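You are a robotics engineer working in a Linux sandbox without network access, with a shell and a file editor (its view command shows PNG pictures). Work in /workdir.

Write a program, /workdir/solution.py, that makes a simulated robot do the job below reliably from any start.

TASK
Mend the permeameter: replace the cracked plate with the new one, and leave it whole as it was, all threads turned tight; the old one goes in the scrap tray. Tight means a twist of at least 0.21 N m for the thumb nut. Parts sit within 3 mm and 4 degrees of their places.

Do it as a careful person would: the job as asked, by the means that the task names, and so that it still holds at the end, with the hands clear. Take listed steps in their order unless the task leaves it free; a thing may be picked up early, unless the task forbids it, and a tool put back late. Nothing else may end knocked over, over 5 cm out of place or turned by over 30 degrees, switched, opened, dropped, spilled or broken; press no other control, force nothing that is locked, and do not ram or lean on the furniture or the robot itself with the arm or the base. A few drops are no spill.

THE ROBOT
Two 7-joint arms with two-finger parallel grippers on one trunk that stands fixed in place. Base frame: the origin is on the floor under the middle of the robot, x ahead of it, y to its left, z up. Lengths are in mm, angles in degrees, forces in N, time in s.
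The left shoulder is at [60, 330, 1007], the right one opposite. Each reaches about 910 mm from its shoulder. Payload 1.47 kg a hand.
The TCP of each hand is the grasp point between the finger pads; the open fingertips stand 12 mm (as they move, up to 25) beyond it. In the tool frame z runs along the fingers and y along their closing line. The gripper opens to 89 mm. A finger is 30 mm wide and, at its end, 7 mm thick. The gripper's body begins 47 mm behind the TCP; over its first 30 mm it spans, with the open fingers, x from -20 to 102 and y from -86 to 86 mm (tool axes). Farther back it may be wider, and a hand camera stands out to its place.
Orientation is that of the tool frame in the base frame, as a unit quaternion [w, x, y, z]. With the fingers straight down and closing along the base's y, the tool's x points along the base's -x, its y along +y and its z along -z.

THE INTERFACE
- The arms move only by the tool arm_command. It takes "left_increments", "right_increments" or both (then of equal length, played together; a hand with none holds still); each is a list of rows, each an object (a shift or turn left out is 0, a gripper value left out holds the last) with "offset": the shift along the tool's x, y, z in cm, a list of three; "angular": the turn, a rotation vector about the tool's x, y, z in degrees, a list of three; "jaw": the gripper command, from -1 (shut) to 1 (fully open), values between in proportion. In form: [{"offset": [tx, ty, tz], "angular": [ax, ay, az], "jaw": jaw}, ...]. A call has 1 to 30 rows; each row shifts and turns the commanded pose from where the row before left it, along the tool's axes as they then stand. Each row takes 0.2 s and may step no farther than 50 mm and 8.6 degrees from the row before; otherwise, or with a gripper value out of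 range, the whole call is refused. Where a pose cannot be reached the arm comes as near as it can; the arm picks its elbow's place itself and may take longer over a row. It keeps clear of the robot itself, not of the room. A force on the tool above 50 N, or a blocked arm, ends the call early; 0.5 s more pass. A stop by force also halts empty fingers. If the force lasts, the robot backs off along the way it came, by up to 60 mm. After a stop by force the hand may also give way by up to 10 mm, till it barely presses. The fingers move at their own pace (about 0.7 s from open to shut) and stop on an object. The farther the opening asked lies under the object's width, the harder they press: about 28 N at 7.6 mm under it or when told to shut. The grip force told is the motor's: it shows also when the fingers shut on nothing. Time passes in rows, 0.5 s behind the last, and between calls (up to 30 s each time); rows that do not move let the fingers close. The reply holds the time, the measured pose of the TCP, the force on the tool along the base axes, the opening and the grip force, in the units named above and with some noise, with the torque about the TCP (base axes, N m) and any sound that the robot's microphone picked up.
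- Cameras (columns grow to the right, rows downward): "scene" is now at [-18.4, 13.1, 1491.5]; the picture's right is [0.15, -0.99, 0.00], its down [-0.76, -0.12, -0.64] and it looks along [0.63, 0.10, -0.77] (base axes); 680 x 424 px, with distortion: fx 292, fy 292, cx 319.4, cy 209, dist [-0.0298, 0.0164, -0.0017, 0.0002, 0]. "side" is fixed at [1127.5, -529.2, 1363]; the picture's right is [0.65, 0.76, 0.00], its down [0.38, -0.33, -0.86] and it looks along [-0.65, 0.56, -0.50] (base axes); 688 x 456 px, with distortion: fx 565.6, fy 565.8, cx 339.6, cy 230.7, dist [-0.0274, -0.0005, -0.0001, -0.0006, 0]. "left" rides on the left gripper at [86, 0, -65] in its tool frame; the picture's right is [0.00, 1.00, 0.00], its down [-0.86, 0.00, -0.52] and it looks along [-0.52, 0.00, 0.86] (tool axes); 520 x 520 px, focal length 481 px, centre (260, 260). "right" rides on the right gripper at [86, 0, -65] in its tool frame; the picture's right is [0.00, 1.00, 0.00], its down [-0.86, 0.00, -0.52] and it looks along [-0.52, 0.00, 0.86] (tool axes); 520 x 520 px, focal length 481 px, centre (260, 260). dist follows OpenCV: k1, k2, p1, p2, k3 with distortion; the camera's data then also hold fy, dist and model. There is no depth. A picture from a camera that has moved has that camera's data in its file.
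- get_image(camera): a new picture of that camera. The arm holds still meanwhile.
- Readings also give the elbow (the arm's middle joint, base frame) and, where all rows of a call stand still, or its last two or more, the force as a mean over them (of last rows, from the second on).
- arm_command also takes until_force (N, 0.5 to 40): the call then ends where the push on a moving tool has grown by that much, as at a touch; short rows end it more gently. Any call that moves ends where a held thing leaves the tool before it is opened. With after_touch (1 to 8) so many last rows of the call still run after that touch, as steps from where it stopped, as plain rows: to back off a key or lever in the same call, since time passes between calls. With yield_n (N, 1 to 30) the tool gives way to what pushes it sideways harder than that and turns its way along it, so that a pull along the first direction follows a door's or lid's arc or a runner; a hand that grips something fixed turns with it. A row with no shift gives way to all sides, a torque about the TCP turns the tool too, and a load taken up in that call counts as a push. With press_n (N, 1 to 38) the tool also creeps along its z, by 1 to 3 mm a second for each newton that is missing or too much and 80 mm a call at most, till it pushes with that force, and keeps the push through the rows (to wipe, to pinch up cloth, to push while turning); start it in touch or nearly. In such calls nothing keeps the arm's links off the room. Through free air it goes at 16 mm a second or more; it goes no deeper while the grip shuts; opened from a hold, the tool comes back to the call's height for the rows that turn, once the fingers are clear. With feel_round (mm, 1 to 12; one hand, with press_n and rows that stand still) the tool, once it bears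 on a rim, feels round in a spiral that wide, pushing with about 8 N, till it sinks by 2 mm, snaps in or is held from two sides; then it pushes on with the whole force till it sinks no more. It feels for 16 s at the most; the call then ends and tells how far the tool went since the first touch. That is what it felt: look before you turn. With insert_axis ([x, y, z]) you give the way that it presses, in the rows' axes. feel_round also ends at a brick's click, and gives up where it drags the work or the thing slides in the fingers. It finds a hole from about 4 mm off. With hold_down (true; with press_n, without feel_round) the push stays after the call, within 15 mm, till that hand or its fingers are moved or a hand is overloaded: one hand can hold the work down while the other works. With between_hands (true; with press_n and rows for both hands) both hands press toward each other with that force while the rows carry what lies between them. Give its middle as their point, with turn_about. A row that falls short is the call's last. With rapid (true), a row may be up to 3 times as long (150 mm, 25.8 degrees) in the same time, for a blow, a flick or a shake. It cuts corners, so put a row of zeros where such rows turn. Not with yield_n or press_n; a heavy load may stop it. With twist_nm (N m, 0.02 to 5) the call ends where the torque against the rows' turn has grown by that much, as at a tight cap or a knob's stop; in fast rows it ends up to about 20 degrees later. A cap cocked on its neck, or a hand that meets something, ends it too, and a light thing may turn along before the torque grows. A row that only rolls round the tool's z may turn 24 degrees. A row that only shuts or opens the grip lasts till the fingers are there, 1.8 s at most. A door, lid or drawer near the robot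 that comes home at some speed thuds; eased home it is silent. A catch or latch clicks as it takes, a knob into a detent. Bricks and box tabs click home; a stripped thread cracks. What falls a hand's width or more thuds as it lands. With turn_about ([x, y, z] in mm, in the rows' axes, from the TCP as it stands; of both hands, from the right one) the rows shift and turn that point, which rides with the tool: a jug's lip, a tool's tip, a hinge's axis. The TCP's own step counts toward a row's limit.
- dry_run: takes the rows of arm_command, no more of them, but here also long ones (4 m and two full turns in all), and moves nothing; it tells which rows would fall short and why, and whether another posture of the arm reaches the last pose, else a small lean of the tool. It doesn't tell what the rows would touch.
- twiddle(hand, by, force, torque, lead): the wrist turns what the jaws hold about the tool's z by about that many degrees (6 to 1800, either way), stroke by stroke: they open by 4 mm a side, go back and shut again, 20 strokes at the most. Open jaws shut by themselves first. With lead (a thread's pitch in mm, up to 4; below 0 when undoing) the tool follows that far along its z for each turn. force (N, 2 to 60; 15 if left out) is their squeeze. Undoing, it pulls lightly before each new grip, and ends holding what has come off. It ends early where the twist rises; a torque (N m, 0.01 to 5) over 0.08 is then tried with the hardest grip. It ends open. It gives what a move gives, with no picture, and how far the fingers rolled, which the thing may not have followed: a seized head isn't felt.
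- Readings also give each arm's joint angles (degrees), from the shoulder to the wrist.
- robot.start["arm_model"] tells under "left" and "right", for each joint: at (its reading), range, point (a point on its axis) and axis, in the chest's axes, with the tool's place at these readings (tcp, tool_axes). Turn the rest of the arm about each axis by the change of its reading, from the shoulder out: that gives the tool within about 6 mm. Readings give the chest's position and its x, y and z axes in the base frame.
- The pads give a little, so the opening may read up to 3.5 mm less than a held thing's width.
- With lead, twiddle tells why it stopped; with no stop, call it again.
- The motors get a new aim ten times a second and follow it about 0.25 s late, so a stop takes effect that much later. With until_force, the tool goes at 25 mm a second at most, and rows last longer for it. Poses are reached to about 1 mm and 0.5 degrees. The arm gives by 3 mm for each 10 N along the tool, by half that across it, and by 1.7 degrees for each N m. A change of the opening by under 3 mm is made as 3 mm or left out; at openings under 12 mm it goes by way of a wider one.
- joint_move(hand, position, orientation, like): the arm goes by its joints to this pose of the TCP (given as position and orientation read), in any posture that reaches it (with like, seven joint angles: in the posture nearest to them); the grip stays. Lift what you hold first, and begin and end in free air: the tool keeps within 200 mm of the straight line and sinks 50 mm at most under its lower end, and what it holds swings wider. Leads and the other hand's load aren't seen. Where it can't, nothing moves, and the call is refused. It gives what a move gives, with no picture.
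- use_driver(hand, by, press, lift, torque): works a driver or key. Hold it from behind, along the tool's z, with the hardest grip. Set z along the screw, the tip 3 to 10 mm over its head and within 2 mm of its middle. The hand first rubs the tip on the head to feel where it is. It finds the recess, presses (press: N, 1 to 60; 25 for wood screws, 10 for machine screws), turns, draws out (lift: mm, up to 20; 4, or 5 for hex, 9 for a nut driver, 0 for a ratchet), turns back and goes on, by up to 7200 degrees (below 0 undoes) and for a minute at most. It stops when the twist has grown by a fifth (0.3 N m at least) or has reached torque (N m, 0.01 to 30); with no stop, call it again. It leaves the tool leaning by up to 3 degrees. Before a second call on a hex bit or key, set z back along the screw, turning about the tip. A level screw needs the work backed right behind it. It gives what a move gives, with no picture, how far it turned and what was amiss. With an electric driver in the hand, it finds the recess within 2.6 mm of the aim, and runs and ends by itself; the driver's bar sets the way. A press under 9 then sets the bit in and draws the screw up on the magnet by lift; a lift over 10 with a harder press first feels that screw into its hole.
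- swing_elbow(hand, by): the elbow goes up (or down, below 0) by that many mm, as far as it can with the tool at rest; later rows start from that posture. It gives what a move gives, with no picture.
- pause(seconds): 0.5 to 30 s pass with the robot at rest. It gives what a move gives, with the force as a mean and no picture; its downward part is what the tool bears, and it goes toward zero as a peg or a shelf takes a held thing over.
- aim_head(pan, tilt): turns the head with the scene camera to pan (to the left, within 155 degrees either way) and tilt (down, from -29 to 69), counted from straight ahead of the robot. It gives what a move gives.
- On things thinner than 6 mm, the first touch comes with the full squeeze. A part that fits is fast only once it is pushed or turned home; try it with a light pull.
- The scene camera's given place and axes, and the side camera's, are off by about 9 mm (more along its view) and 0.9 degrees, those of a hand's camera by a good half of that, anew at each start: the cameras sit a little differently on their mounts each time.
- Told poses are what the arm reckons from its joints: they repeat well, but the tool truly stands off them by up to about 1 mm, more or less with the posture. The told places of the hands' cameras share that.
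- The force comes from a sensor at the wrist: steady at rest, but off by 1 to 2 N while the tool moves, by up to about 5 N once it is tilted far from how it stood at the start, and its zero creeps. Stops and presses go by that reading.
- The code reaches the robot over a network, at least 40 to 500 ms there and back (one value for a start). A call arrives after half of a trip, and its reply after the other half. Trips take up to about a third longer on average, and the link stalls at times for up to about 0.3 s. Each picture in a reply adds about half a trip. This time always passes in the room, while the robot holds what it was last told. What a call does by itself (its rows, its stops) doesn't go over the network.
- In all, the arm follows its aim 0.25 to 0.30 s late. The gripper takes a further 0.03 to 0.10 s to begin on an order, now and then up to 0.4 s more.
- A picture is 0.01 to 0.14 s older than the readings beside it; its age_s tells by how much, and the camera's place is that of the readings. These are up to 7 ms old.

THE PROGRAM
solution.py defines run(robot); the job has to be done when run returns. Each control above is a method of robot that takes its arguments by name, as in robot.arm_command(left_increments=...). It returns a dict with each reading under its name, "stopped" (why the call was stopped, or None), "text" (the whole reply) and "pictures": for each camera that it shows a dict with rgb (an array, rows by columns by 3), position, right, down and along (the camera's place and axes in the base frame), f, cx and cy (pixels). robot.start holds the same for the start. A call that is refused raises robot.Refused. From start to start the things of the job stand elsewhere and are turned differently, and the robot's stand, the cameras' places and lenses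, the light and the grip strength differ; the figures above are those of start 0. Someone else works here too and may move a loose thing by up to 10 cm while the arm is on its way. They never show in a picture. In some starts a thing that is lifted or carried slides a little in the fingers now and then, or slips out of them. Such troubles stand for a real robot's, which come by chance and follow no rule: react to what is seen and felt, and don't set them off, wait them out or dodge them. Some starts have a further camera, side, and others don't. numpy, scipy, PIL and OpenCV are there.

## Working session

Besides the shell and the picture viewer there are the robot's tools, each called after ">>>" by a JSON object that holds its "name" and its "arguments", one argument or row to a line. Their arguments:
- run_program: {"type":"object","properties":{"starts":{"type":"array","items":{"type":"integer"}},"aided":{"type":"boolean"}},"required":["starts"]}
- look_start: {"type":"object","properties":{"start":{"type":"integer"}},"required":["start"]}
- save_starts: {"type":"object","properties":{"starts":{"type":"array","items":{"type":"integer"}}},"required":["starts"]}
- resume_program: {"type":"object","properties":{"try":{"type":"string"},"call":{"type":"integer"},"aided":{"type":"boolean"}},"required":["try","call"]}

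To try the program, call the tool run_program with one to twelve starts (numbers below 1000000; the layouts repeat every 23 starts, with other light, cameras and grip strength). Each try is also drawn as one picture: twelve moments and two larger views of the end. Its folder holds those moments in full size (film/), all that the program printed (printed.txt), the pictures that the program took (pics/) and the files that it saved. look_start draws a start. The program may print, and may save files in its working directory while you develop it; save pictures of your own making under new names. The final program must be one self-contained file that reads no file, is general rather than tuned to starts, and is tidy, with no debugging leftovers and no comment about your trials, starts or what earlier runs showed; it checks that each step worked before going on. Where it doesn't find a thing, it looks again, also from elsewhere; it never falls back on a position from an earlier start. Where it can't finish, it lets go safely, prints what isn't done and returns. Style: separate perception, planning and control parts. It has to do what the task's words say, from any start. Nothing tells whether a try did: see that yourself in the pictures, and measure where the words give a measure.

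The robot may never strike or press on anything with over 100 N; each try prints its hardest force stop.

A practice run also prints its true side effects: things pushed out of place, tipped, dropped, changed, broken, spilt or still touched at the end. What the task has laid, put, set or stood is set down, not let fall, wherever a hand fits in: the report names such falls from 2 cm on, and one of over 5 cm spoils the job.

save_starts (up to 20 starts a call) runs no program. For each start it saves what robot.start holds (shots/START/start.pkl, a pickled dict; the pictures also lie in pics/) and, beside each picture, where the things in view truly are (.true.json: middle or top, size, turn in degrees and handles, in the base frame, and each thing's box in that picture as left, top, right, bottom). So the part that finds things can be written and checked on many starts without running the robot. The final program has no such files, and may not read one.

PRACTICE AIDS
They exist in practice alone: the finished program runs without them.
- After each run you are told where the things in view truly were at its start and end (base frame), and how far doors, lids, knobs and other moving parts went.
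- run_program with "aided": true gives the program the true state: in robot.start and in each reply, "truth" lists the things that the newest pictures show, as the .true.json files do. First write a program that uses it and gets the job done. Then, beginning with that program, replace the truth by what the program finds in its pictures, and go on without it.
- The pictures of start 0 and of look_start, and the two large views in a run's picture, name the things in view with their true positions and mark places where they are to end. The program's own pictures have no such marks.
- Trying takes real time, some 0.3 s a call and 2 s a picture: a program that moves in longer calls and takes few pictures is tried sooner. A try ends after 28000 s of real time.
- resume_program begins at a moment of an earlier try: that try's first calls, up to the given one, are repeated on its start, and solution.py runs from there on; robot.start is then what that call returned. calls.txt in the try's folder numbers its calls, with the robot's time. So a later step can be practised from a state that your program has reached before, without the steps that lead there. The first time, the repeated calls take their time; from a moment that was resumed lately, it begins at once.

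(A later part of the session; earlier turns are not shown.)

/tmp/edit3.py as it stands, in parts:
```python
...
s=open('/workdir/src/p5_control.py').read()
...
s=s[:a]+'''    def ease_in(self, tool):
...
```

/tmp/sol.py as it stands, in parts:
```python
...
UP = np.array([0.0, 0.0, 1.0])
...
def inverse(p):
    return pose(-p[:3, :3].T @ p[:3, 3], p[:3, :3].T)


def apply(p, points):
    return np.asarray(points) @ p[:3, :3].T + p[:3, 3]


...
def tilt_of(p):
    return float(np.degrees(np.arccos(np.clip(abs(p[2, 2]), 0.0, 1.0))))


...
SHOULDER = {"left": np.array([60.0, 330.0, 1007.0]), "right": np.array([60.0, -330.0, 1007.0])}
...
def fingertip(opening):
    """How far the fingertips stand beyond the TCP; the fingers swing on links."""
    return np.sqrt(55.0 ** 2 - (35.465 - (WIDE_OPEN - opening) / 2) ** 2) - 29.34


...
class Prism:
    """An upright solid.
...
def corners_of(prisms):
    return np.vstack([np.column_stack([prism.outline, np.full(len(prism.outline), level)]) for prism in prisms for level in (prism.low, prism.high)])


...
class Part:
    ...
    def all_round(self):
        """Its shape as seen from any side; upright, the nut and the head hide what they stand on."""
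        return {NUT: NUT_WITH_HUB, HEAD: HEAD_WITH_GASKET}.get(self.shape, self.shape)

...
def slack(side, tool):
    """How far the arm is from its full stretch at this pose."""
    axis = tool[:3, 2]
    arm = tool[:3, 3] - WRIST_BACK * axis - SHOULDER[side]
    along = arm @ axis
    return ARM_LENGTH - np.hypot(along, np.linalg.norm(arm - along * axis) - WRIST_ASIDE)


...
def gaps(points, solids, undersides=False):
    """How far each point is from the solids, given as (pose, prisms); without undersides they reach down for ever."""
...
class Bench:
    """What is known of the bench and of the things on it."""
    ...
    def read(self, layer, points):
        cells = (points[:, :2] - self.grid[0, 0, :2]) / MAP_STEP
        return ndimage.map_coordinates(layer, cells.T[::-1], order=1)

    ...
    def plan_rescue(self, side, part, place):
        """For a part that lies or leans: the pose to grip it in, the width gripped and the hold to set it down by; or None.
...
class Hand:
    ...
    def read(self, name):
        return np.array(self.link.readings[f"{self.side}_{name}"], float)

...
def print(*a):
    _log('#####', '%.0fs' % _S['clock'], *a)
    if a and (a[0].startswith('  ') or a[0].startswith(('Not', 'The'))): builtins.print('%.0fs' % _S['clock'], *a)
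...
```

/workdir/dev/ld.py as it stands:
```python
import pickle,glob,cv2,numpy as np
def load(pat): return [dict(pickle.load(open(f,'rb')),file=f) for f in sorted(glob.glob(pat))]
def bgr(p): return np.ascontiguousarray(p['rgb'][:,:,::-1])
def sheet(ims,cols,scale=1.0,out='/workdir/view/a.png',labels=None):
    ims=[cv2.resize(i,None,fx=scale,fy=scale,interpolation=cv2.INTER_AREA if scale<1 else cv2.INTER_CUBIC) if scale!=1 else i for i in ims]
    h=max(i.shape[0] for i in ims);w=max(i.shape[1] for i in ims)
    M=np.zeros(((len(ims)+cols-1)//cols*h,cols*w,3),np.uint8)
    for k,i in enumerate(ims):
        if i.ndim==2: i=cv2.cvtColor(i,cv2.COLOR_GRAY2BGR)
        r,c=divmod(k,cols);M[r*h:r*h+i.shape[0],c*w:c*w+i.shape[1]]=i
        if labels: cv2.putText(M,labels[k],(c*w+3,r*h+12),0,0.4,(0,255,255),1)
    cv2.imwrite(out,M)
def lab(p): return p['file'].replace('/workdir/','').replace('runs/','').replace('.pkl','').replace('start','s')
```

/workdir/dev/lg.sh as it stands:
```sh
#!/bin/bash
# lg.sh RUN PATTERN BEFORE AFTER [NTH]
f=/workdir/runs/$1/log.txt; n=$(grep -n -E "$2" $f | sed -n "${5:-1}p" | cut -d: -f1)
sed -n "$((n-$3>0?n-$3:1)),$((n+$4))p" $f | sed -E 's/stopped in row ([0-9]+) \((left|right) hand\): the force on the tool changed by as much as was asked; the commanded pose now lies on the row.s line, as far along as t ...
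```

```bash
cd /workdir; for s in 13 14 17 21 22 4 20; do echo "== $s"; grep -E "#####|plan_rescue|find_fallen" runs/035_start$s/log.txt | cut -c1-150 | head -60; done
```

```text
== 13
##### 0s find the cell, the new plate and the scrap tray
##### 51s slide the cell within reach
##### 51s take off the thumb nut
##### 270s take off the thumb nut
##### 475s   dropped on purpose
      find_fallen #118 (8 pictures, 12 s): thumb nut at [698.8  61.5 747.9] tilt 178 ERR [-0.2  0.5 -0.1] ttilt 180
##### 516s   the thumb nut has fallen over
      plan_rescue left tool tilt 2 width 31 release lean 60 swing [ 0.9  1.6 -0. ] L nan
      plan_rescue left tool tilt 2 width 31 release lean 60 swing [ 0.9  1.6 -0. ] L nan
      plan_rescue right None
      find_fallen #160 (8 pictures, 5 s): thumb nut at [672.2 429.5 747.9] tilt 178
##### 603s   the thumb nut has fallen over
      plan_rescue left tool tilt 2 width 31 release lean 60 swing [-0.   1.8  0. ] L 180
      plan_rescue left tool tilt 2 width 31 release lean 60 swing [-0.   1.8  0. ] L 180
      plan_rescue right None
      find_fallen #204 (8 pictures, 5 s): thumb nut at [675.  424.8 747.7] tilt 179
##### 690s   the thumb nut has fallen over
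      plan_rescue left tool tilt 1 width 31 release lean 60 swing [-0.2  1.4  0. ] L 180
      plan_rescue left tool tilt 1 width 31 release lean 60 swing [-0.2  1.4  0. ] L 180
      plan_rescue right None
      find_fallen #246 (8 pictures, 6 s): thumb nut at [670.1 435.6 747.7] tilt 178
##### 773s   the thumb nut has fallen over
      plan_rescue left tool tilt 2 width 31 release lean 60 swing [-0.5  1.6  0. ] L 180
      plan_rescue left tool tilt 2 width 31 release lean 60 swing [-0.5  1.6  0. ] L 180
      plan_rescue right None
##### 832s   the thumb nut does not stay upright
      find_fallen #293 (8 pictures, 5 s): thumb nut at [668.2 438.  747.9] tilt 178
##### 861s   the thumb nut has fallen over
      plan_rescue left tool tilt 2 width 31 release lean 60 swing [-0.1  1.5  0. ] L 180
      plan_rescue left tool tilt 2 width 31 release lean 60 swing [-0.1  1.5  0. ] L 180
      plan_rescue right None
      find_fallen #335 (8 pictures, 5 s): thumb nut at [673.4 424.1 747.9] tilt 178 ERR [ 0.4  0.1 -0.1] ttilt 180
##### 944s   the thumb nut has fallen over
      plan_rescue left tool tilt 2 width 31 release lean 60 swing [-0.   1.9  0. ] L 180
      plan_rescue left tool tilt 2 width 31 release lean 60 swing [-0.   1.9  0. ] L 180
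      plan_rescue right None
      find_fallen #382 (8 pictures, 9 s): thumb nut at [671.1 434.7 747.8] tilt 179 ERR [ 0.1  0.7 -0.2] ttilt 180
##### 1032s   the thumb nut has fallen over
      plan_rescue left tool tilt 1 width 31 release lean 60 swing [-0.   1.5  0. ] L 180
      plan_rescue left tool tilt 1 width 31 release lean 60 swing [-0.   1.5  0. ] L 180
      plan_rescue right None
      find_fallen #429 (8 pictures, 5 s): thumb nut at [674.  435.6 747.9] tilt 179 ERR [-0.   0.6 -0.1] ttilt 180
##### 1120s   the thumb nut has fallen over
      plan_rescue left tool tilt 1 width 31 release lean 60 swing [-0.3  1.4  0. ] L 180
      plan_rescue left tool tilt 1 width 31 release lean 60 swing [-0.3  1.4  0. ] L 180
      plan_rescue right None
##### 1178s   the thumb nut does not stay upright
      find_fallen #476 (8 pictures, 5 s): thumb nut at [674.4 435.6 747.8] tilt 178 ERR [ 0.4  0.6 -0.2] ttilt 180
##### 1207s   the thumb nut has fallen over
      plan_rescue left tool tilt 2 width 31 release lean 60 swing [-0.3  1.7  0. ] L 180
      plan_rescue left tool tilt 2 width 31 release lean 60 swing [-0.3  1.7  0. ] L 180
      plan_rescue right None
      find_fallen #522 (8 pictures, 5 s): thumb nut at [671.1 430.1 747.9] tilt 178 ERR [ 0.1  1.1 -0.1] ttilt 180
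##### 1295s   the thumb nut has fallen over
      plan_rescue left tool tilt 2 width 31 release lean 60 swing [-0.1  1.6  0. ] L 180
      plan_rescue left tool tilt 2 width 31 release lean 60 swing [-0.1  1.6  0. ] L 180
      plan_rescue right None
      find_fallen #564 (8 pictures, 6 s): thumb nut at [668.2 429.9 747.8] tilt 178
##### 1379s   the thumb nut has fallen over
      plan_rescue left tool tilt 2 width 31 release lean 60 swing [-0.   1.6  0. ] L 180
== 14
##### 0s find the cell, the new plate and the scrap tray
##### 50s slide the cell within reach
##### 50s take off the thumb nut
##### 286s take off the thumb nut
##### 496s   dropped on purpose
      find_fallen #120 (8 pictures, 8 s): thumb nut at [562.3 251.5 747.1] tilt 1 ERR [ 0.3  0.5 -0.9] ttilt 0
##### 531s take off the head
##### 568s   dropped on purpose
      find_fallen #165 (8 pictures, 11 s): cell head at [692.  186.  759.9] tilt 154 ERR [-0.  -0.  -0.1] ttilt 155
##### 601s   the head has fallen over
      plan_rescue left tool tilt 13 width 58 release lean 60 swing [13.2 -0.1  0. ] L 150
      plan_rescue left tool tilt 13 width 58 release lean 60 swing [13.2 -0.1  0. ] L 150
      plan_rescue right None
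      find_fallen #209 (8 pictures, 10 s): cell head at [762.2 131.9 755.1] tilt 128 ERR [ 0.2 -0.1  0.1] ttilt 129
##### 678s   the head has fallen over
      plan_rescue left tool tilt 7 width 58 release lean 60 swing [ 4.1 -5.5  0. ] L 135
      plan_rescue left tool tilt 7 width 58 release lean 60 swing [ 4.1 -5.5  0. ] L 135
      plan_rescue right None
      find_fallen #256 (8 pictures, 11 s): cell head at [766.6 136.8 755.2] tilt 128 ERR [ 0.6 -0.2  0.2] ttilt 129
##### 759s   the head has fallen over
      plan_rescue left tool tilt 7 width 58 release lean 60 swing [ 0.6 -7.   0. ] L 135
      plan_rescue left tool tilt 7 width 58 release lean 60 swing [ 0.6 -7.   0. ] L 135
      plan_rescue right None
      find_fallen #303 (8 pictures, 23 s): cell head at [768.3 137.3 755.2] tilt 128 ERR [0.3 0.3 0.2] ttilt 129
##### 837s   the head has fallen over
      plan_rescue left tool tilt 7 width 58 release lean 60 swing [ 0.6 -7.   0. ] L 135
      plan_rescue left tool tilt 7 width 58 release lean 60 swing [ 0.6 -7.   0. ] L 135
      plan_rescue right None
##### 887s   the head does not stay upright
      find_fallen #354 (8 pictures, 7 s): cell head at [776.1 142.3 755.3] tilt 128 ERR [0.1 0.3 0.3] ttilt 129
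##### 921s   the head has fallen over
      plan_rescue left tool tilt 7 width 58 release lean 60 swing [ 4.7 -5.2  0. ] L 135
      plan_rescue left tool tilt 7 width 58 release lean 60 swing [ 4.7 -5.2  0. ] L 135
      plan_rescue right None
      find_fallen #398 (8 pictures, 13 s): cell head at [773.9 139.7 755.4] tilt 128 ERR [-0.1 -0.3  0.4] ttilt 129
##### 998s   the head has fallen over
      plan_rescue left tool tilt 7 width 58 release lean 60 swing [ 4.7 -5.2  0. ] L 135
      plan_rescue left tool tilt 7 width 58 release lean 60 swing [ 4.7 -5.2  0. ] L 135
      plan_rescue right None
      find_fallen #445 (8 pictures, 12 s): cell head at [768.  136.7 755.5] tilt 128 ERR [ 0.  -0.3  0.5] ttilt 129
##### 1078s   the head has fallen over
      plan_rescue left tool tilt 7 width 58 release lean 60 swing [ 4.4 -5.4  0. ] L 135
      plan_rescue left tool tilt 7 width 58 release lean 60 swing [ 4.4 -5.4  0. ] L 135
      plan_rescue right None
      find_fallen #489 (8 pictures, 7 s): cell head at [772.8 135.2 755.4] tilt 128 ERR [-0.2  0.2  0.4] ttilt 129
##### 1154s   the head has fallen over
      plan_rescue left tool tilt 7 width 58 release lean 60 swing [ 3.9 -5.8  0. ] L 135
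      plan_rescue left tool tilt 7 width 58 release lean 60 swing [ 3.9 -5.8  0. ] L 135
      plan_rescue right None
##### 1200s   the head does not stay upright
      find_fallen #533 (8 pictures, 8 s): cell head at [769.  138.7 755.6] tilt 128 ERR [-0.  -0.3  0.6] ttilt 129
##### 1229s   the head has fallen over
      plan_rescue left tool tilt 7 width 58 release lean 60 swing [ 1.2 -7.   0. ] L 135
      plan_rescue left tool tilt 7 width 58 release lean 60 swing [ 1.2 -7.   0. ] L 135
      plan_rescue right None
      find_fallen #580 (8 pictures, 7 s): cell head at [769.9 139.1 755.3] tilt 128 ERR [-0.1  0.1  0.3] ttilt 129
##### 1308s   the head has fallen over
      plan_rescue left tool tilt 7 width 58 release lean 60 swing [ 0.6 -7.   0. ] L 135
      plan_rescue left tool tilt 7 width 58 release lean 60 swing [ 0.6 -7.   0. ] L 135
      plan_rescue right None
== 17
##### 0s find the cell, the new plate and the scrap tray
##### 53s slide the cell within reach
##### 53s take off the thumb nut
##### 275s take off the thumb nut
##### 490s   dropped on purpose
      find_fallen #128 (8 pictures, 11 s): thumb nut at [622.2 171.6 766.9] tilt 0 ERR [ 0.2 -0.4  0.9] ttilt 0
##### 530s   the thumb nut has fallen over
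      plan_rescue left tool tilt 0 width 31 release lean 0 swing [ 0. -0.  0.] L 0
      plan_rescue left tool tilt 0 width 31 release lean 0 swing [ 0. -0.  0.] L 0
      plan_rescue right tool tilt 15 width 31 release lean 15 swing [  0.7 -15.    0. ] L 15
      find_fallen #171 (8 pictures, 5 s): thumb nut at [665.  456.8 748.9] tilt 0 ERR [ 1.  -1.2  0.9] ttilt 0
##### 622s take off the head
##### 652s   dropped on purpose
      find_fallen #216 (8 pictures, 19 s): cell head at [600.8 183.4 761.3] tilt 155 ERR [ 0.8 -0.6  1.3] ttilt 155
##### 686s   the head has fallen over
      plan_rescue left tool tilt 25 width 58 release lean 60 swing [15.  20.3 -0. ] L nan
      plan_rescue left tool tilt 25 width 58 release lean 60 swing [15.  20.3 -0. ] L nan
      plan_rescue right tool tilt 37 width 58 release lean 60 swing [ -5.  -36.5   0. ] L 120
##### 724s   something is in the hand's way
      find_fallen #259 (8 pictures, 36 s): cell head at [600.9 183.6 761.4] tilt 155 ERR [ 0.9 -0.4  1.4] ttilt 155
##### 760s   the head has fallen over
      plan_rescue left tool tilt 25 width 58 release lean 60 swing [15.1 20.3 -0. ] L 180
      plan_rescue left tool tilt 25 width 58 release lean 60 swing [15.1 20.3 -0. ] L 180
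      plan_rescue right tool tilt 37 width 58 release lean 60 swing [ -4.9 -36.5   0. ] L 120
##### 798s   something is in the hand's way
      find_fallen #299 (8 pictures, 14 s): cell head at [600.9 183.5 761.1] tilt 155 ERR [ 0.9 -0.5  1.1] ttilt 155
##### 834s   the head has fallen over
      plan_rescue left tool tilt 25 width 58 release lean 60 swing [15.1 20.1 -0. ] L nan
      plan_rescue left tool tilt 25 width 58 release lean 60 swing [15.1 20.1 -0. ] L nan
      plan_rescue right tool tilt 37 width 58 release lean 60 swing [ -4.9 -36.6   0. ] L 120
##### 867s   something is in the hand's way
      find_fallen #337 (8 pictures, 20 s): cell head at [601.  183.6 761.1] tilt 155 ERR [ 1.  -0.4  1.1] ttilt 155
##### 904s   the head has fallen over
      plan_rescue left tool tilt 25 width 58 release lean 60 swing [15.3 20.  -0. ] L nan
      plan_rescue left tool tilt 25 width 58 release lean 60 swing [15.3 20.  -0. ] L nan
      plan_rescue right tool tilt 37 width 58 release lean 60 swing [ -4.8 -36.7   0. ] L 120
##### 942s   something is in the hand's way
      find_fallen #380 (8 pictures, 18 s): cell head at [600.9 183.5 761.2] tilt 155 ERR [ 0.9 -0.5  1.2] ttilt 155
##### 978s   the head has fallen over
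      plan_rescue left tool tilt 25 width 58 release lean 60 swing [15.3 20.  -0. ] L nan
      plan_rescue left tool tilt 25 width 58 release lean 60 swing [15.3 20.  -0. ] L nan
      plan_rescue right tool tilt 37 width 58 release lean 60 swing [ -4.8 -36.8   0. ] L 120
##### 1009s   something is in the hand's way
##### 1009s Not done take off the head
== 21
##### 0s find the cell, the new plate and the scrap tray
##### 51s slide the cell within reach
##### 51s take off the thumb nut
##### 265s take off the thumb nut
##### 470s   dropped on purpose
      find_fallen #117 (8 pictures, 6 s): thumb nut at [665.9  97.7 752.9] tilt 90 ERR [-1.1 -0.3 -2.1] ttilt 90
##### 507s   the thumb nut has fallen over
      plan_rescue left tool tilt 21 width 31 release lean 60 swing [ 12.5 -16.5   0. ] L 90
      plan_rescue left tool tilt 21 width 31 release lean 60 swing [ 12.5 -16.5   0. ] L 90
      plan_rescue right tool tilt 21 width 31 release lean 60 swing [ 12.5 -16.5   0. ] L 90
##### 547s   the thumb nut slipped out of the fingers
      find_fallen #163 (8 pictures, 7 s): thumb nut at [518.5 132.9 746.6] tilt 178 ERR [-0.5 -1.1 -1.4] ttilt 180
##### 581s   the thumb nut has fallen over
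      plan_rescue left tool tilt 2 width 31 release lean 60 swing [ 0.8  1.8 -0. ] L 180
      plan_rescue left tool tilt 2 width 31 release lean 60 swing [ 0.8  1.8 -0. ] L 180
      plan_rescue right tool tilt 2 width 31 release lean 60 swing [ 0.8  1.8 -0. ] L 180
      find_fallen #207 (8 pictures, 6 s): thumb nut at [592.5 401.7 746.9] tilt 179 ERR [ 0.5 -0.3 -1.1] ttilt 180
##### 673s   the thumb nut has fallen over
      plan_rescue left tool tilt 31 width 31 release lean 60 swing [-4.4 31.   0. ] L 150
      plan_rescue left tool tilt 31 width 31 release lean 60 swing [-4.4 31.   0. ] L 150
      plan_rescue right None
      find_fallen #253 (8 pictures, 11 s): thumb nut at [599.9 402.4 746.3] tilt 179
##### 764s   the thumb nut has fallen over
      plan_rescue left tool tilt 1 width 31 release lean 60 swing [-0.1  0.8  0. ] L 180
      plan_rescue left tool tilt 1 width 31 release lean 60 swing [-0.1  0.8  0. ] L 180
      plan_rescue right None
      find_fallen #302 (8 pictures, 5 s): thumb nut at [597.6 402.6 746.4] tilt 179
##### 856s   the thumb nut has fallen over
      plan_rescue left tool tilt 1 width 31 release lean 60 swing [ 0.2  1.1 -0. ] L 180
      plan_rescue left tool tilt 1 width 31 release lean 60 swing [ 0.2  1.1 -0. ] L 180
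      plan_rescue right None
##### 911s   the thumb nut does not stay upright
      find_fallen #348 (8 pictures, 6 s): thumb nut at [600.4 400.  746.5] tilt 178 ERR [ 0.4 -1.  -1.5] ttilt 180
##### 943s   the thumb nut has fallen over
      plan_rescue left tool tilt 2 width 31 release lean 60 swing [-0.1  1.6  0. ] L 180
      plan_rescue left tool tilt 2 width 31 release lean 60 swing [-0.1  1.6  0. ] L 180
      plan_rescue right None
      find_fallen #397 (8 pictures, 5 s): thumb nut at [589.3 404.9 746.6] tilt 179 ERR [ 0.3 -1.1 -1.4] ttilt 180
##### 1033s   the thumb nut has fallen over
      plan_rescue left tool tilt 1 width 31 release lean 60 swing [ 0.2  1.  -0. ] L 180
      plan_rescue left tool tilt 1 width 31 release lean 60 swing [ 0.2  1.  -0. ] L 180
      plan_rescue right None
      find_fallen #446 (8 pictures, 6 s): thumb nut at [598.7 401.8 746.4] tilt 179 ERR [ 0.7 -0.2 -1.6] ttilt 180
##### 1123s   the thumb nut has fallen over
      plan_rescue left tool tilt 1 width 31 release lean 60 swing [ 0.3  1.5 -0. ] L 180
      plan_rescue left tool tilt 1 width 31 release lean 60 swing [ 0.3  1.5 -0. ] L 180
      plan_rescue right None
      find_fallen #492 (8 pictures, 6 s): thumb nut at [591.3 399.7 746.6] tilt 179 ERR [ 0.3 -0.3 -1.4] ttilt 180
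##### 1212s   the thumb nut has fallen over
      plan_rescue left tool tilt 1 width 31 release lean 60 swing [-0.1  1.2  0. ] L 180
      plan_rescue left tool tilt 1 width 31 release lean 60 swing [-0.1  1.2  0. ] L 180
      plan_rescue right None
##### 1271s   the thumb nut does not stay upright
      find_fallen #541 (8 pictures, 6 s): thumb nut at [594.2 393.6 746.5] tilt 178 ERR [ 0.2 -0.4 -1.5] ttilt 180
##### 1303s   the thumb nut has fallen over
      plan_rescue left tool tilt 2 width 31 release lean 60 swing [-0.   1.8  0. ] L nan
      plan_rescue left tool tilt 2 width 31 release lean 60 swing [-0.   1.8  0. ] L nan
      plan_rescue right None
      find_fallen #590 (8 pictures, 6 s): thumb nut at [592.7 394.1 746.5] tilt 179 ERR [ 0.7 -0.9 -1.5] ttilt 180
##### 1395s   the thumb nut has fallen over
== 22
##### 0s find the cell, the new plate and the scrap tray
##### 55s slide the cell within reach
##### 55s take off the thumb nut
##### 276s take off the thumb nut
##### 479s   dropped on purpose
      find_fallen #121 (8 pictures, 6 s): thumb nut at [633.4  64.2 746.6] tilt 0 ERR [ 1.4  1.2 -1.4] ttilt 0
##### 519s take off the head
##### 551s   dropped on purpose
      find_fallen #166 (8 pictures, 7 s): cell head at [813.8 231.  754.9] tilt 128 ERR [ 0.8  2.  -0.1] ttilt 129
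##### 588s   the head has fallen over
      plan_rescue left None
      plan_rescue left None
      plan_rescue right None
##### 588s   the head lies where no hand can grip it
      find_fallen #196 (8 pictures, 13 s): cell head at [813.8 231.1 755.1] tilt 128 ERR [0.8 2.1 0.1] ttilt 129
##### 635s   the head has fallen over
      plan_rescue left None
      plan_rescue left None
      plan_rescue right None
##### 635s   the head lies where no hand can grip it
      find_fallen #226 (8 pictures, 10 s): cell head at [813.8 231.2 755. ] tilt 128 ERR [ 0.8  2.2 -0. ] ttilt 129
##### 681s   the head has fallen over
      plan_rescue left None
      plan_rescue left None
      plan_rescue right None
##### 681s   the head lies where no hand can grip it
      find_fallen #256 (8 pictures, 6 s): cell head at [813.8 231.  755.1] tilt 128 ERR [0.8 2.  0.1] ttilt 129
##### 727s   the head has fallen over
      plan_rescue left None
      plan_rescue left None
      plan_rescue right None
##### 727s   the head lies where no hand can grip it
      find_fallen #286 (8 pictures, 10 s): cell head at [813.9 231.1 755. ] tilt 128 ERR [0.9 2.1 0. ] ttilt 129
##### 776s   the head has fallen over
      plan_rescue left None
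      plan_rescue left None
      plan_rescue right None
##### 776s   the head lies where no hand can grip it
##### 776s Not done take off the head
== 4
##### 0s find the cell, the new plate and the scrap tray
##### 53s slide the cell within reach
##### 53s take off the thumb nut
##### 288s take off the thumb nut
##### 499s   dropped on purpose
      find_fallen #119 (8 pictures, 13 s): thumb nut at [592.1  18.4 747.3] tilt 0 ERR [ 0.1 -0.6 -0.7] ttilt 0
##### 534s take off the head
##### 568s   dropped on purpose
##### 605s take off the soil ring
##### 628s   dropped on purpose
##### 663s put the cracked plate in the scrap tray
##### 708s   dropped on purpose
##### 754s   there is no room to put the cracked plate down
      find_fallen #274 (8 pictures, 7 s): cracked plate at [747.5 280.2 744. ] tilt 0 ERR [ 0.5 -0.8 -0. ] ttilt 0
##### 841s   there is no room to put the cracked plate down
      find_fallen #330 (8 pictures, 2 s): cracked plate at [748.4 280.6 744. ] tilt 0 ERR [ 0.4 -0.4 -0. ] ttilt 0
##### 921s   there is no room to put the cracked plate down
      find_fallen #386 (8 pictures, 3 s): cracked plate at [748.1 280.  744. ] tilt 0 ERR [ 0.1 -1.  -0. ] ttilt 0
##### 1005s   there is no room to put the cracked plate down
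      find_fallen #442 (8 pictures, 2 s): cracked plate at [748.  280.1 744. ] tilt 0 ERR [ 0.  -0.9  0. ] ttilt 0
##### 1089s   there is no room to put the cracked plate down
##### 1089s Not done put the cracked plate in the scrap tray
== 20
##### 0s find the cell, the new plate and the scrap tray
##### 55s slide the cell within reach
##### 55s take off the thumb nut
##### 291s take off the thumb nut
##### 521s   dropped on purpose
      find_fallen #117 (8 pictures, 13 s): thumb nut at [603.8 161.2 746.9] tilt 0 ERR [-0.2  0.2 -1.1] ttilt 0
##### 562s take off the head
##### 600s   dropped on purpose
##### 640s take off the soil ring
##### 663s   dropped on purpose
##### 707s put the cracked plate in the scrap tray
##### 744s   dropped on purpose
      find_fallen #240 (8 pictures, 5 s): cracked plate at [706.3 126.1 776.2] tilt 23 ERR [ 0.3  0.1 -0.8] ttilt 24
##### 784s   the cracked plate has fallen over
      plan_rescue left tool tilt 16 width 54 release lean 15 swing [-11.8 -10.5   0. ] L 15
      plan_rescue left tool tilt 16 width 54 release lean 15 swing [-11.8 -10.5   0. ] L 15
      plan_rescue right tool tilt 28 width 54 release lean 38 swing [ 16.1 -23.2   0. ] L 45
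      find_fallen #287 (8 pictures, 2 s): cracked plate at [672.3 428.3 743.7] tilt 0 ERR [ 0.3  0.3 -0.3] ttilt 0
##### 917s   there is no room to put the cracked plate down
      find_fallen #341 (8 pictures, 2 s): cracked plate at [671.5 428.5 743.6] tilt 0 ERR [-0.5  0.5 -0.4] ttilt 0
```

```bash
cd /workdir; W=200 dev/lg.sh 035_start12 "614s   dropped" 8 10 1; cat dev/g1.py; ls runs/035_start12 | head -20; ls runs/035_start12/pics | wc -l; cat runs/035_start12/printed.txt | head -20
```

```text
 find_in_hand #127: cell head at [648.7 211.8 848.4] yaw -124.3 tilt 0.0 sup 0.94/248 pur 0.99 ERR [-1.3 -0.2] z 0.4 yaw -0.3 ttilt 1 held [-0.6 -0.2 37.3] change [-0.6 -0.2 -0.5]
128 610s l 5rows p[635.4 281.3 896.1] F[-0.4 0.1 0.2] Mz 0.02 w 36.5 g 0 J 11,24,-7,69 [park<take_off]
129 612s l idle p[635.4 281.5 896.1] F[-0.4 0.2 0.1] Mz 0.02 w 36.5 g 0 J 11,24,-7,69 [park<take_off]
130 613s l jaw p[636.3 281.5 895.9] F[-0.4 0.3 0. ] Mz 0.01 w 44.5 g 0 J 11,24,-7,69 [jaws<let_go<park<take_off]
##### 614s dropped on purpose
133 616s l 1rows p[635.9 281.4 911.2] F[-0.2 0.4 0. ] Mz 0.01 w 44.5 g 0 J 11,23,-7,70 [follow<move<rise<recover]
134 618s l 3rows p[649.8 211.1 911.5] F[-0.5 0.2 0. ] Mz 0.02 w 44.5 g 0 J 14,28,-4,66 [follow<move<hover<over_seat]
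135 619s l jaw p[649.7 211.2 911.4] F[-0.4 0.2 0. ] Mz 0.01 w 44.5 g 0 J 14,28,-4,66 [jaws<over_seat<inspect<recover]
 find_cell #137: cell at [649.6 211.7 739.7] yaw 55.4 tilt 0.0 sup 0.53/248 pur 0.01 ERR [-0.4 -0.1] z -0.3 yaw -0.6 
 find_on_cell #137: cell head at [650.3 212.7 830.9] yaw 58.5 tilt 12.5 sup 0.99/284 pur 0.92 ERR [3.3 0.7] z 13.9 yaw 0.5 ttilt 13 
138 624s l 8rows p[714.5 274.2 970.3] F[-0.4 0.1 -0.3] Mz 0.01 w 44.5 g 0 J 2,41,5,2 [follow<move<hover<views]
import pickle
exec(open('/workdir/dev/lib.py').read())
np.set_printoptions(suppress=True,precision=1,linewidth=200)
run='/workdir/runs/031_start4'
_,name,middle,place=pickle.load(open(run+'/f321.pkl','rb'))
sol,level,cellp=pickle.load(open(run+'/g321.pkl','rb'))
solids=[(p,[Prism(*q) for q in ps]) for p,ps in sol]
b=Bench();b.level=level;b.grid,b.room,b.headroom,_,_=pickle.load(open(run+'/map.pkl','rb'));b.cell.place=cellp
b.gap=lambda p,pts:min(pts[:,2].min()-level,gaps(pts,solids).min())
part=b.old_plate
for side in SHOULDER:
  plan=b.plan_rescue(side,part,place)
  if plan is None: print(side,None);continue
  tool,w,rel=plan
  print(side,tool[:3,3],tilt_of(tool),'cell yaw',yaw_of(cellp))
  for back in (50,40,30,25,20,15,10,5,0):
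    t=tool@pose(-back*UP)
    posts=np.vstack([apply(cellp,[[x,0,z] for z in np.arange(18,111,2.)]) for x in (-50,50)])
    loc=apply(inverse(t),posts)
    pts=apply(t,hand_points(w+PLAY));g=gaps(pts,solids)
    k=np.argsort(np.abs(loc[:,0]))[:1]
    near=loc[np.abs(loc[:,0])<19]
    print(back,t[:3,3],'gap %.1f'%g.min(),hand_points(w+PLAY)[g.argmin()],'post in finger slab',near[[0,-1]] if len(near) else None)
calls.txt
f116.pkl
f161.pkl
film
film.png
fits.pkl
g116.pkl
g161.pkl
log.txt
map.pkl
p006.pkl
p010.pkl
p014.pkl
p017.pkl
p020.pkl
p023.pkl
p026.pkl
p036.pkl
p050.pkl
p062.pkl
94
DROP thumb nut 80 [([-53, 65, 9], 0)]
529s   dropped on purpose
DROP cell head 43 [([-1, 2, 113], 13)]
614s   dropped on purpose
661s   the head has fallen over
solution.py:1957: RuntimeWarning: invalid value encountered in arccos
  _log('      plan_rescue', side, None if out is None else 'tool tilt %.0f width %.0f release lean %.0f swing %s L %.0f' % (tilt_of(out[0]), out[1], tilt_of(out[2]), yaw_and_swing(out[0])[1], np.degrees(np.arccos(-out[0][:3, 2] @ place[:3, 2])))); return out
692s   the arm was stopped: stopped in row 9 (left hand): the force on the tool passed its limit at 74 N (the readings are from after the stop); the commanded pose is now the measured one
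699s   the arm was stopped: stopped in row 3 (left hand): the force on the tool passed its limit at 66 N (the readings are from after the stop); the commanded pose is now the measured one
703s   the arm was stopped: stopped in row 3 (left hand): the force on the tool passed its limit at 57 N (the readings are from after the stop); the commanded pose is now the measured one
708s   the arm was stopped: stopped in row 4 (left hand): the force on the tool passed its limit at 60 N (the readings are from after the stop); the commanded pose is now the measured one
713s   the arm was stopped: stopped in row 4 (left hand): the force on the tool passed its limit at 77 N (the readings are from after the stop); the commanded pose is now the measured one
713s Not done take off the head
719s   the arm was stopped: stopped in row 4 (left hand): the force on the tool passed its limit at 79 N (the readings are from after the stop); the commanded pose is now the measured one
720s   there is no room to put the head down
722s   there is no room to put the head down
724s   there is no room to put the head down
726s   there is no room to put the head down
728s   there is no room to put the head down
tilts []
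```

```bash
cd /workdir; W=200 dev/lg.sh 035_start21 "673s   the thumb nut has fallen" 0 32 1 | cut -c1-170
```

```text
##### 673s the thumb nut has fallen over
 plan_rescue left tool tilt 31 width 31 release lean 60 swing [-4.4 31. 0. ] L 150
 plan_rescue left tool tilt 31 width 31 release lean 60 swing [-4.4 31. 0. ] L 150
 plan_rescue right None
208 693s l 6rows p[ 580.5 358.9 1029.1] F[ 0.6 -0.2 0.4] Mz 0.00 w 44.1 g 0 J -66,24,77,-107 [follow<move<lift_clear<unwind]
209 696s l joint_move {'position': [614.9625414690246, 404.9438294073712, 1098.57605360358], 'like': [-7.6908697009510725, 25.0, 0.0, 60.0, 0.0, 95.0, 0.6167762533500536]
210 698s l 7rows p[620.8 405.7 910.4] F[ 0.9 -0.4 0.7] Mz -0.02 w 44.1 g 0 J -8,58,0,1 [follow<move<hover<stand_up]
211 699s l jaw p[620.7 405.8 910.6] F[ 0.6 -0.6 0.7] Mz -0.05 w 44.1 g 0 J -8,58,0,1 [jaws<stand_up<retrieve<recover]
212 704s l 25rows u5.0 p[619.7 405.5 811.7] F[ 1.2 -0.4 0.9] Mz -0.03 w 44.1 g 0 J -8,60,0,1 [feel<approach<stand_up<retrieve]
213 706s l idle p[619.9 405.5 811.8] F[ 0.7 -0.7 0.6] Mz -0.05 w 44.1 g 0 J -8,60,0,1 [trim<stand_up<retrieve<recover]
214 706s l 1rows p[619.9 405.5 811.8] F[ 0.8 -0.3 0.7] Mz -0.02 w 44.1 g 0 J -8,60,0,1 [follow<move<trim<stand_up]
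215 707s l idle p[619.9 405.5 811.8] F[ 0.9 -0.1 0.8] Mz -0.01 w 44.1 g 0 J -8,60,0,1 [trim<stand_up<retrieve<recover]
216 708s l 1rows p[621.2 405.6 812.1] F[ 0.8 -0.4 0.5] Mz -0.03 w 44.1 g 0 J -8,61,0,1 [follow<move<trim<stand_up]
217 709s l idle p[621.1 405.7 812. ] F[ 1.1 -0.5 0.6] Mz -0.05 w 44.1 g 0 J -8,61,0,1 [trim<stand_up<retrieve<recover]
218 712s l 13rows u5.0 p[595.3 401.9 770.3] F[ 0.6 -0.5 0.5] Mz -0.04 w 44.1 g 0 J -8,55,-0,1 [feel<approach<stand_up<retrieve]
219 713s l jaw p[595.2 402. 770.1] F[ 0.7 -0.3 0.8] Mz -0.03 w 30.3 g 28 J -8,55,-0,1 [jaws<shut_on<stand_up<retrieve]
220 714s l 5rows p[595.6 401.9 790.5] F[ 0.8 -0.2 0.6] Mz -0.03 w 30.3 g 28 J -8,54,-0,1 [follow<move<stand_up<retrieve]
221 720s l 18rows p[564.7 419.1 799.4] F[ 0.3 -0.8 0.5] Mz 0.07 w 30.3 g 28 J -58,26,35,-157 [follow<carry<park<stand_up]
222 722s l 9rows u5.0 p[564.8 418.7 776.7] F[ 0.1 -0.7 0.5] Mz 0.08 w 30.3 g 27 J -57,30,34,-161 [feel<touch_down<put_down<park]
223 726s l 26rows u3.5 p[564.7 418.6 766.1] F[ 0.4 -0.8 0.9] Mz 0.08 w 30.3 g 28 J -58,33,35,-164 TOUCH 14 [feel<touch_down<put_down<park]
225 728s l jaw p[564.8 418.8 766.2] F[ 0.3 -0.7 0.4] Mz 0.05 w 44.4 g 0 J -58,33,35,-164 [jaws<let_go<put_down<park]
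226 730s l 7rows p[527.8 440.6 790.4] F[ 0.5 -1. 0.4] Mz 0.08 w 44.4 g 0 J -64,24,34,-159 [follow<move<put_down<park]
227 731s l 6rows p[527.3 440.7 909.5] F[ 0.4 -1.2 0.4] Mz 0.10 w 44.4 g 0 J -65,-1,35,-134 [follow<move<rise<put_down]
228 733s l 6rows p[ 526.9 441. 1029.1] F[-0.1 -1. 0.8] Mz 0.11 w 44.4 g 0 J -67,-18,32,-113 [follow<move<lift_clear<unwind]
229 736s l joint_move {'position': [613.2507223151257, 416.68124513291013, 1098.57605360358], 'like': [-8.904497548487061, 25.0, 0.0, 60.0, 0.0, 95.0, 0.0], 'orientation'
230 738s l 5rows p[655.9 423.7 963.2] F[ 0.6 -0.6 -0.1] Mz -0.01 w 44.4 g 0 J -10,27,2,0 [follow<move<hover<views]
233 741s l 8rows p[ 647.2 324.6 1015.7] F[ 0.4 -0.6 0.2] Mz 0.00 w 44.4 g 0 J -9,23,13,-48 [follow<move<hover<views]
236 746s l 15rows p[ 617.7 514.7 1014. ] F[ 0.6 -0.7 0.3] Mz 0.00 w 44.4 g 0 J -12,23,-9,48 [follow<move<hover<views]
```

```bash
cd /workdir; cat dev/lib.py | head -20; cat dev/ed.py; cat > dev/g2.py <<'EOF'
import pickle, sys
exec(open('/workdir/dev/lib.py').read())
np.set_printoptions(suppress=True,precision=1,linewidth=200)
for arg in sys.argv[1:]:
    r,n=arg.split(':'); run='/workdir/runs/'+r
    _,name,middle,place=pickle.load(open(run+'/f%s.pkl'%n,'rb'))
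    sol,level,cellp=pickle.load(open(run+'/g%s.pkl'%n,'rb'))
    solids=[(p,[Prism(*q) for q in ps]) for p,ps in sol]
    b=Bench();b.level=level;b.grid,b.room,b.headroom,_,_=pickle.load(open(run+'/map.pkl','rb'));b.cell.place=cellp
    b.gap=lambda p,pts:min(pts[:,2].min()-level,gaps(pts,solids).min())
    part=next(p for p in (*b.stack,*b.loose) if p.name==name)
    low=apply(place,corners_of(part.all_round.prisms))[:,2].min()-level
    print(arg,name,'tilt %.0f'%np.degrees(np.arccos(place[2,2])),place[:3,3],'low %.1f'%low)
    for side in SHOULDER:
        plan=b.plan_rescue(side,part,place)
        if plan is None: print('   ',side,None);continue
        tool,w,rel=plan[-3:]
        held=inverse(tool)@place
        pin=apply(held,(part.waist if w==part.width else 2.5)*UP)
        sink=apply(inverse(rel)@held,corners_of(part.all_round.prisms))[:,2].min()
        print('   ',side,'tilt %.0f L %.0f w %.0f aside %.1f depth %.1f slack %.0f'%(tilt_of(tool),np.degrees(np.arccos(np.clip(-tool[:3,2]@place[:3,2],-1,1))),w,-pin[0],fingertip(w)-pin[2],slack(side,tool)),plan[:-3])
EOF
python dev/g2.py 035_start14:165 035_start14:209 035_start17:216 035_start21:117 035_start21:163 035_start21:207 035_start21:253 035_start13:118 035_start13:160 035_start22:166 035_start12:161; grep -E "find_fallen|plan_rescue" runs/035_start1[89]/log.txt | cut -c1-170
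```

```text
import sys,os;sys.path[:0]=['/workdir/dev']
from ld import *
for f in sorted(glob.glob('/workdir/src/p[1-9]_*.py')): exec(compile(open(f).read(),f,'exec'))
np.set_printoptions(suppress=True,linewidth=200,precision=2)
def T(p,name): return [t for t in p['truth'] if t['name']==name]
def draw(pic,scale=2):
    im=cv2.resize(np.ascontiguousarray(np.uint8(np.clip(pic.rgb*1.3,0,255))[:,:,::-1]),None,fx=scale,fy=scale,interpolation=cv2.INTER_CUBIC)
    if hasattr(pic,'dbg'):
        for p,n,o,w in zip(*pic.dbg[:4]):
            c=(0,255,0) if w>0 and abs(o)<1.5 else (0,0,255)
            q=(p+0.5)*scale-0.5
            cv2.circle(im,tuple(int(v*16) for v in q),int(16*0.6*scale),c,-1,cv2.LINE_AA,4)
    return im
def groups(pics):
    G={}
    for p in pics:
        px,n,o,w,pts,world=p.dbg
        mm=np.linalg.norm(world-p.camera[:3,3],axis=1)/p.focal[0]
        for t,oo,ww in zip(p.tags,o*mm,w*(abs(o)<2.5)): G.setdefault(t,[]).append((oo,ww))
    return G
def sub(f,a,b):
    f='/workdir/src/'+[x for x in __import__('os').listdir('/workdir/src') if x.startswith(f)][0] if len(f)==2 else f
    s=open(f).read(); assert s.count(a)==1,(f,a,s.count(a)); open(f,'w').write(s.replace(a,b))
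035_start14:165 head tilt 154 [682.9 187.1 778.9] low 0.3
    left tilt 13 L 150 w 58 aside -6.0 depth 5.0 slack 74 ()
    right None
035_start14:209 head tilt 128 [746.9 125.8 768.1] low -0.5
    left tilt 7 L 135 w 58 aside -11.0 depth 5.0 slack 34 ()
    right None
035_start17:216 head tilt 155 [608.  178.1 780.3] low 0.1
    left tilt 25 L 180 w 58 aside -6.0 depth 9.0 slack 50 ()
    right tilt 37 L 120 w 58 aside -11.0 depth 5.0 slack 60 ()
035_start21:117 thumb nut tilt 90 [661.1 104.1 752.9] low -1.5
    left tilt 21 L 90 w 31 aside -0.0 depth 2.0 slack 117 ()
    right tilt 21 L 90 w 31 aside -0.0 depth 2.0 slack 73 ()
035_start21:163 thumb nut tilt 178 [518.8 132.8 754.6] low -0.7
    left tilt 2 L 180 w 31 aside -0.0 depth 2.0 slack 217 ()
    right tilt 2 L 180 w 31 aside -0.0 depth 2.0 slack 70 ()
035_start21:207 thumb nut tilt 179 [592.7 401.7 754.9] low -0.2
    left tilt 31 L 150 w 31 aside -11.0 depth 2.0 slack 46 ()
    right None
035_start21:253 thumb nut tilt 179 [600.  402.4 754.3] low -0.7
    left tilt 1 L 180 w 31 aside -0.0 depth 2.0 slack 176 ()
    right None
035_start13:118 thumb nut tilt 178 [699.1  61.4 755.9] low -0.5
    left tilt 2 L 180 w 31 aside 0.0 depth 2.0 slack 23 ()
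    right None
035_start13:160 thumb nut tilt 178 [672.4 429.5 755.9] low -0.5
    left tilt 2 L 180 w 31 aside -0.0 depth 2.0 slack 96 ()
    right None
035_start22:166 head tilt 128 [827.8 239.8 767.9] low -0.2
    left None
    right None
035_start12:161 head tilt 13 [650.8 212.7 831.2] low 85.8
    left tilt 13 L 0 w 32 aside -0.0 depth 5.0 slack 170 ()
    right tilt 26 L 15 w 32 aside 6.0 depth 2.0 slack 27 ()
runs/035_start18/log.txt:      find_fallen #123 (8 pictures, 14 s): thumb nut NONE truth [([570.0, 347.0, 748.0], 0), ([527.0, 364.0, 748.0], 180)] middle [674.5 103.  73
runs/035_start18/log.txt:      find_fallen #147 (6 pictures, 6 s): thumb nut at [526.9 364.4 747.8] tilt 179 ERR [-0.1  0.4 -0.2] ttilt 180
runs/035_start18/log.txt:      plan_rescue left tool tilt 31 width 31 release lean 60 swing [-10.7  29.1   0. ] L 150
runs/035_start18/log.txt:      plan_rescue left tool tilt 31 width 31 release lean 60 swing [-10.7  29.1   0. ] L 150
runs/035_start18/log.txt:      plan_rescue right None
runs/035_start18/log.txt:      find_fallen #194 (8 pictures, 7 s): thumb nut at [565.2 113.6 747.2] tilt 0 ERR [ 0.2 -0.4 -0.8] ttilt 0
runs/035_start18/log.txt:      find_fallen #239 (8 pictures, 11 s): cell head at [690.6 135.8 764.8] tilt 102 ERR [-0.4 -0.2 -0.2] ttilt 103
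runs/035_start18/log.txt:      plan_rescue left tool tilt 15 width 58 release lean 60 swing [11.4  9.9 -0. ] L 90
runs/035_start18/log.txt:      plan_rescue left tool tilt 15 width 58 release lean 60 swing [11.4  9.9 -0. ] L 90
runs/035_start18/log.txt:      plan_rescue right tool tilt 19 width 58 release lean 60 swing [  3.2 -19.1   0. ] L 120
runs/035_start18/log.txt:      find_fallen #283 (8 pictures, 21 s): cell head at [604.3   6.7 760.3] tilt 0 ERR [ 0.3 -0.3 -0.7] ttilt 0
runs/035_start19/log.txt:      find_fallen #123 (8 pictures, 14 s): thumb nut at [596.   23.5 747.5] tilt 0 ERR [ 1.  -0.5 -0.5] ttilt 0
runs/035_start19/log.txt:      find_fallen #168 (8 pictures, 10 s): cell head at [563.7 110.7 755.3] tilt 128 ERR [ 0.7 -0.3  0.3] ttilt 129
runs/035_start19/log.txt:      plan_rescue left tool tilt 23 width 58 release lean 60 swing [ 0.3 23.2 -0. ] L 105
runs/035_start19/log.txt:      plan_rescue left tool tilt 23 width 58 release lean 60 swing [ 0.3 23.2 -0. ] L 105
runs/035_start19/log.txt:      plan_rescue right tool tilt 8 width 58 release lean 60 swing [ 0.   8.2 -0. ] L 120
runs/035_start19/log.txt:      find_fallen #217 (8 pictures, 10 s): cell head at [575.9 373.4 760.3] tilt 0 ERR [ 0.9  0.4 -0.7] ttilt 0
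```

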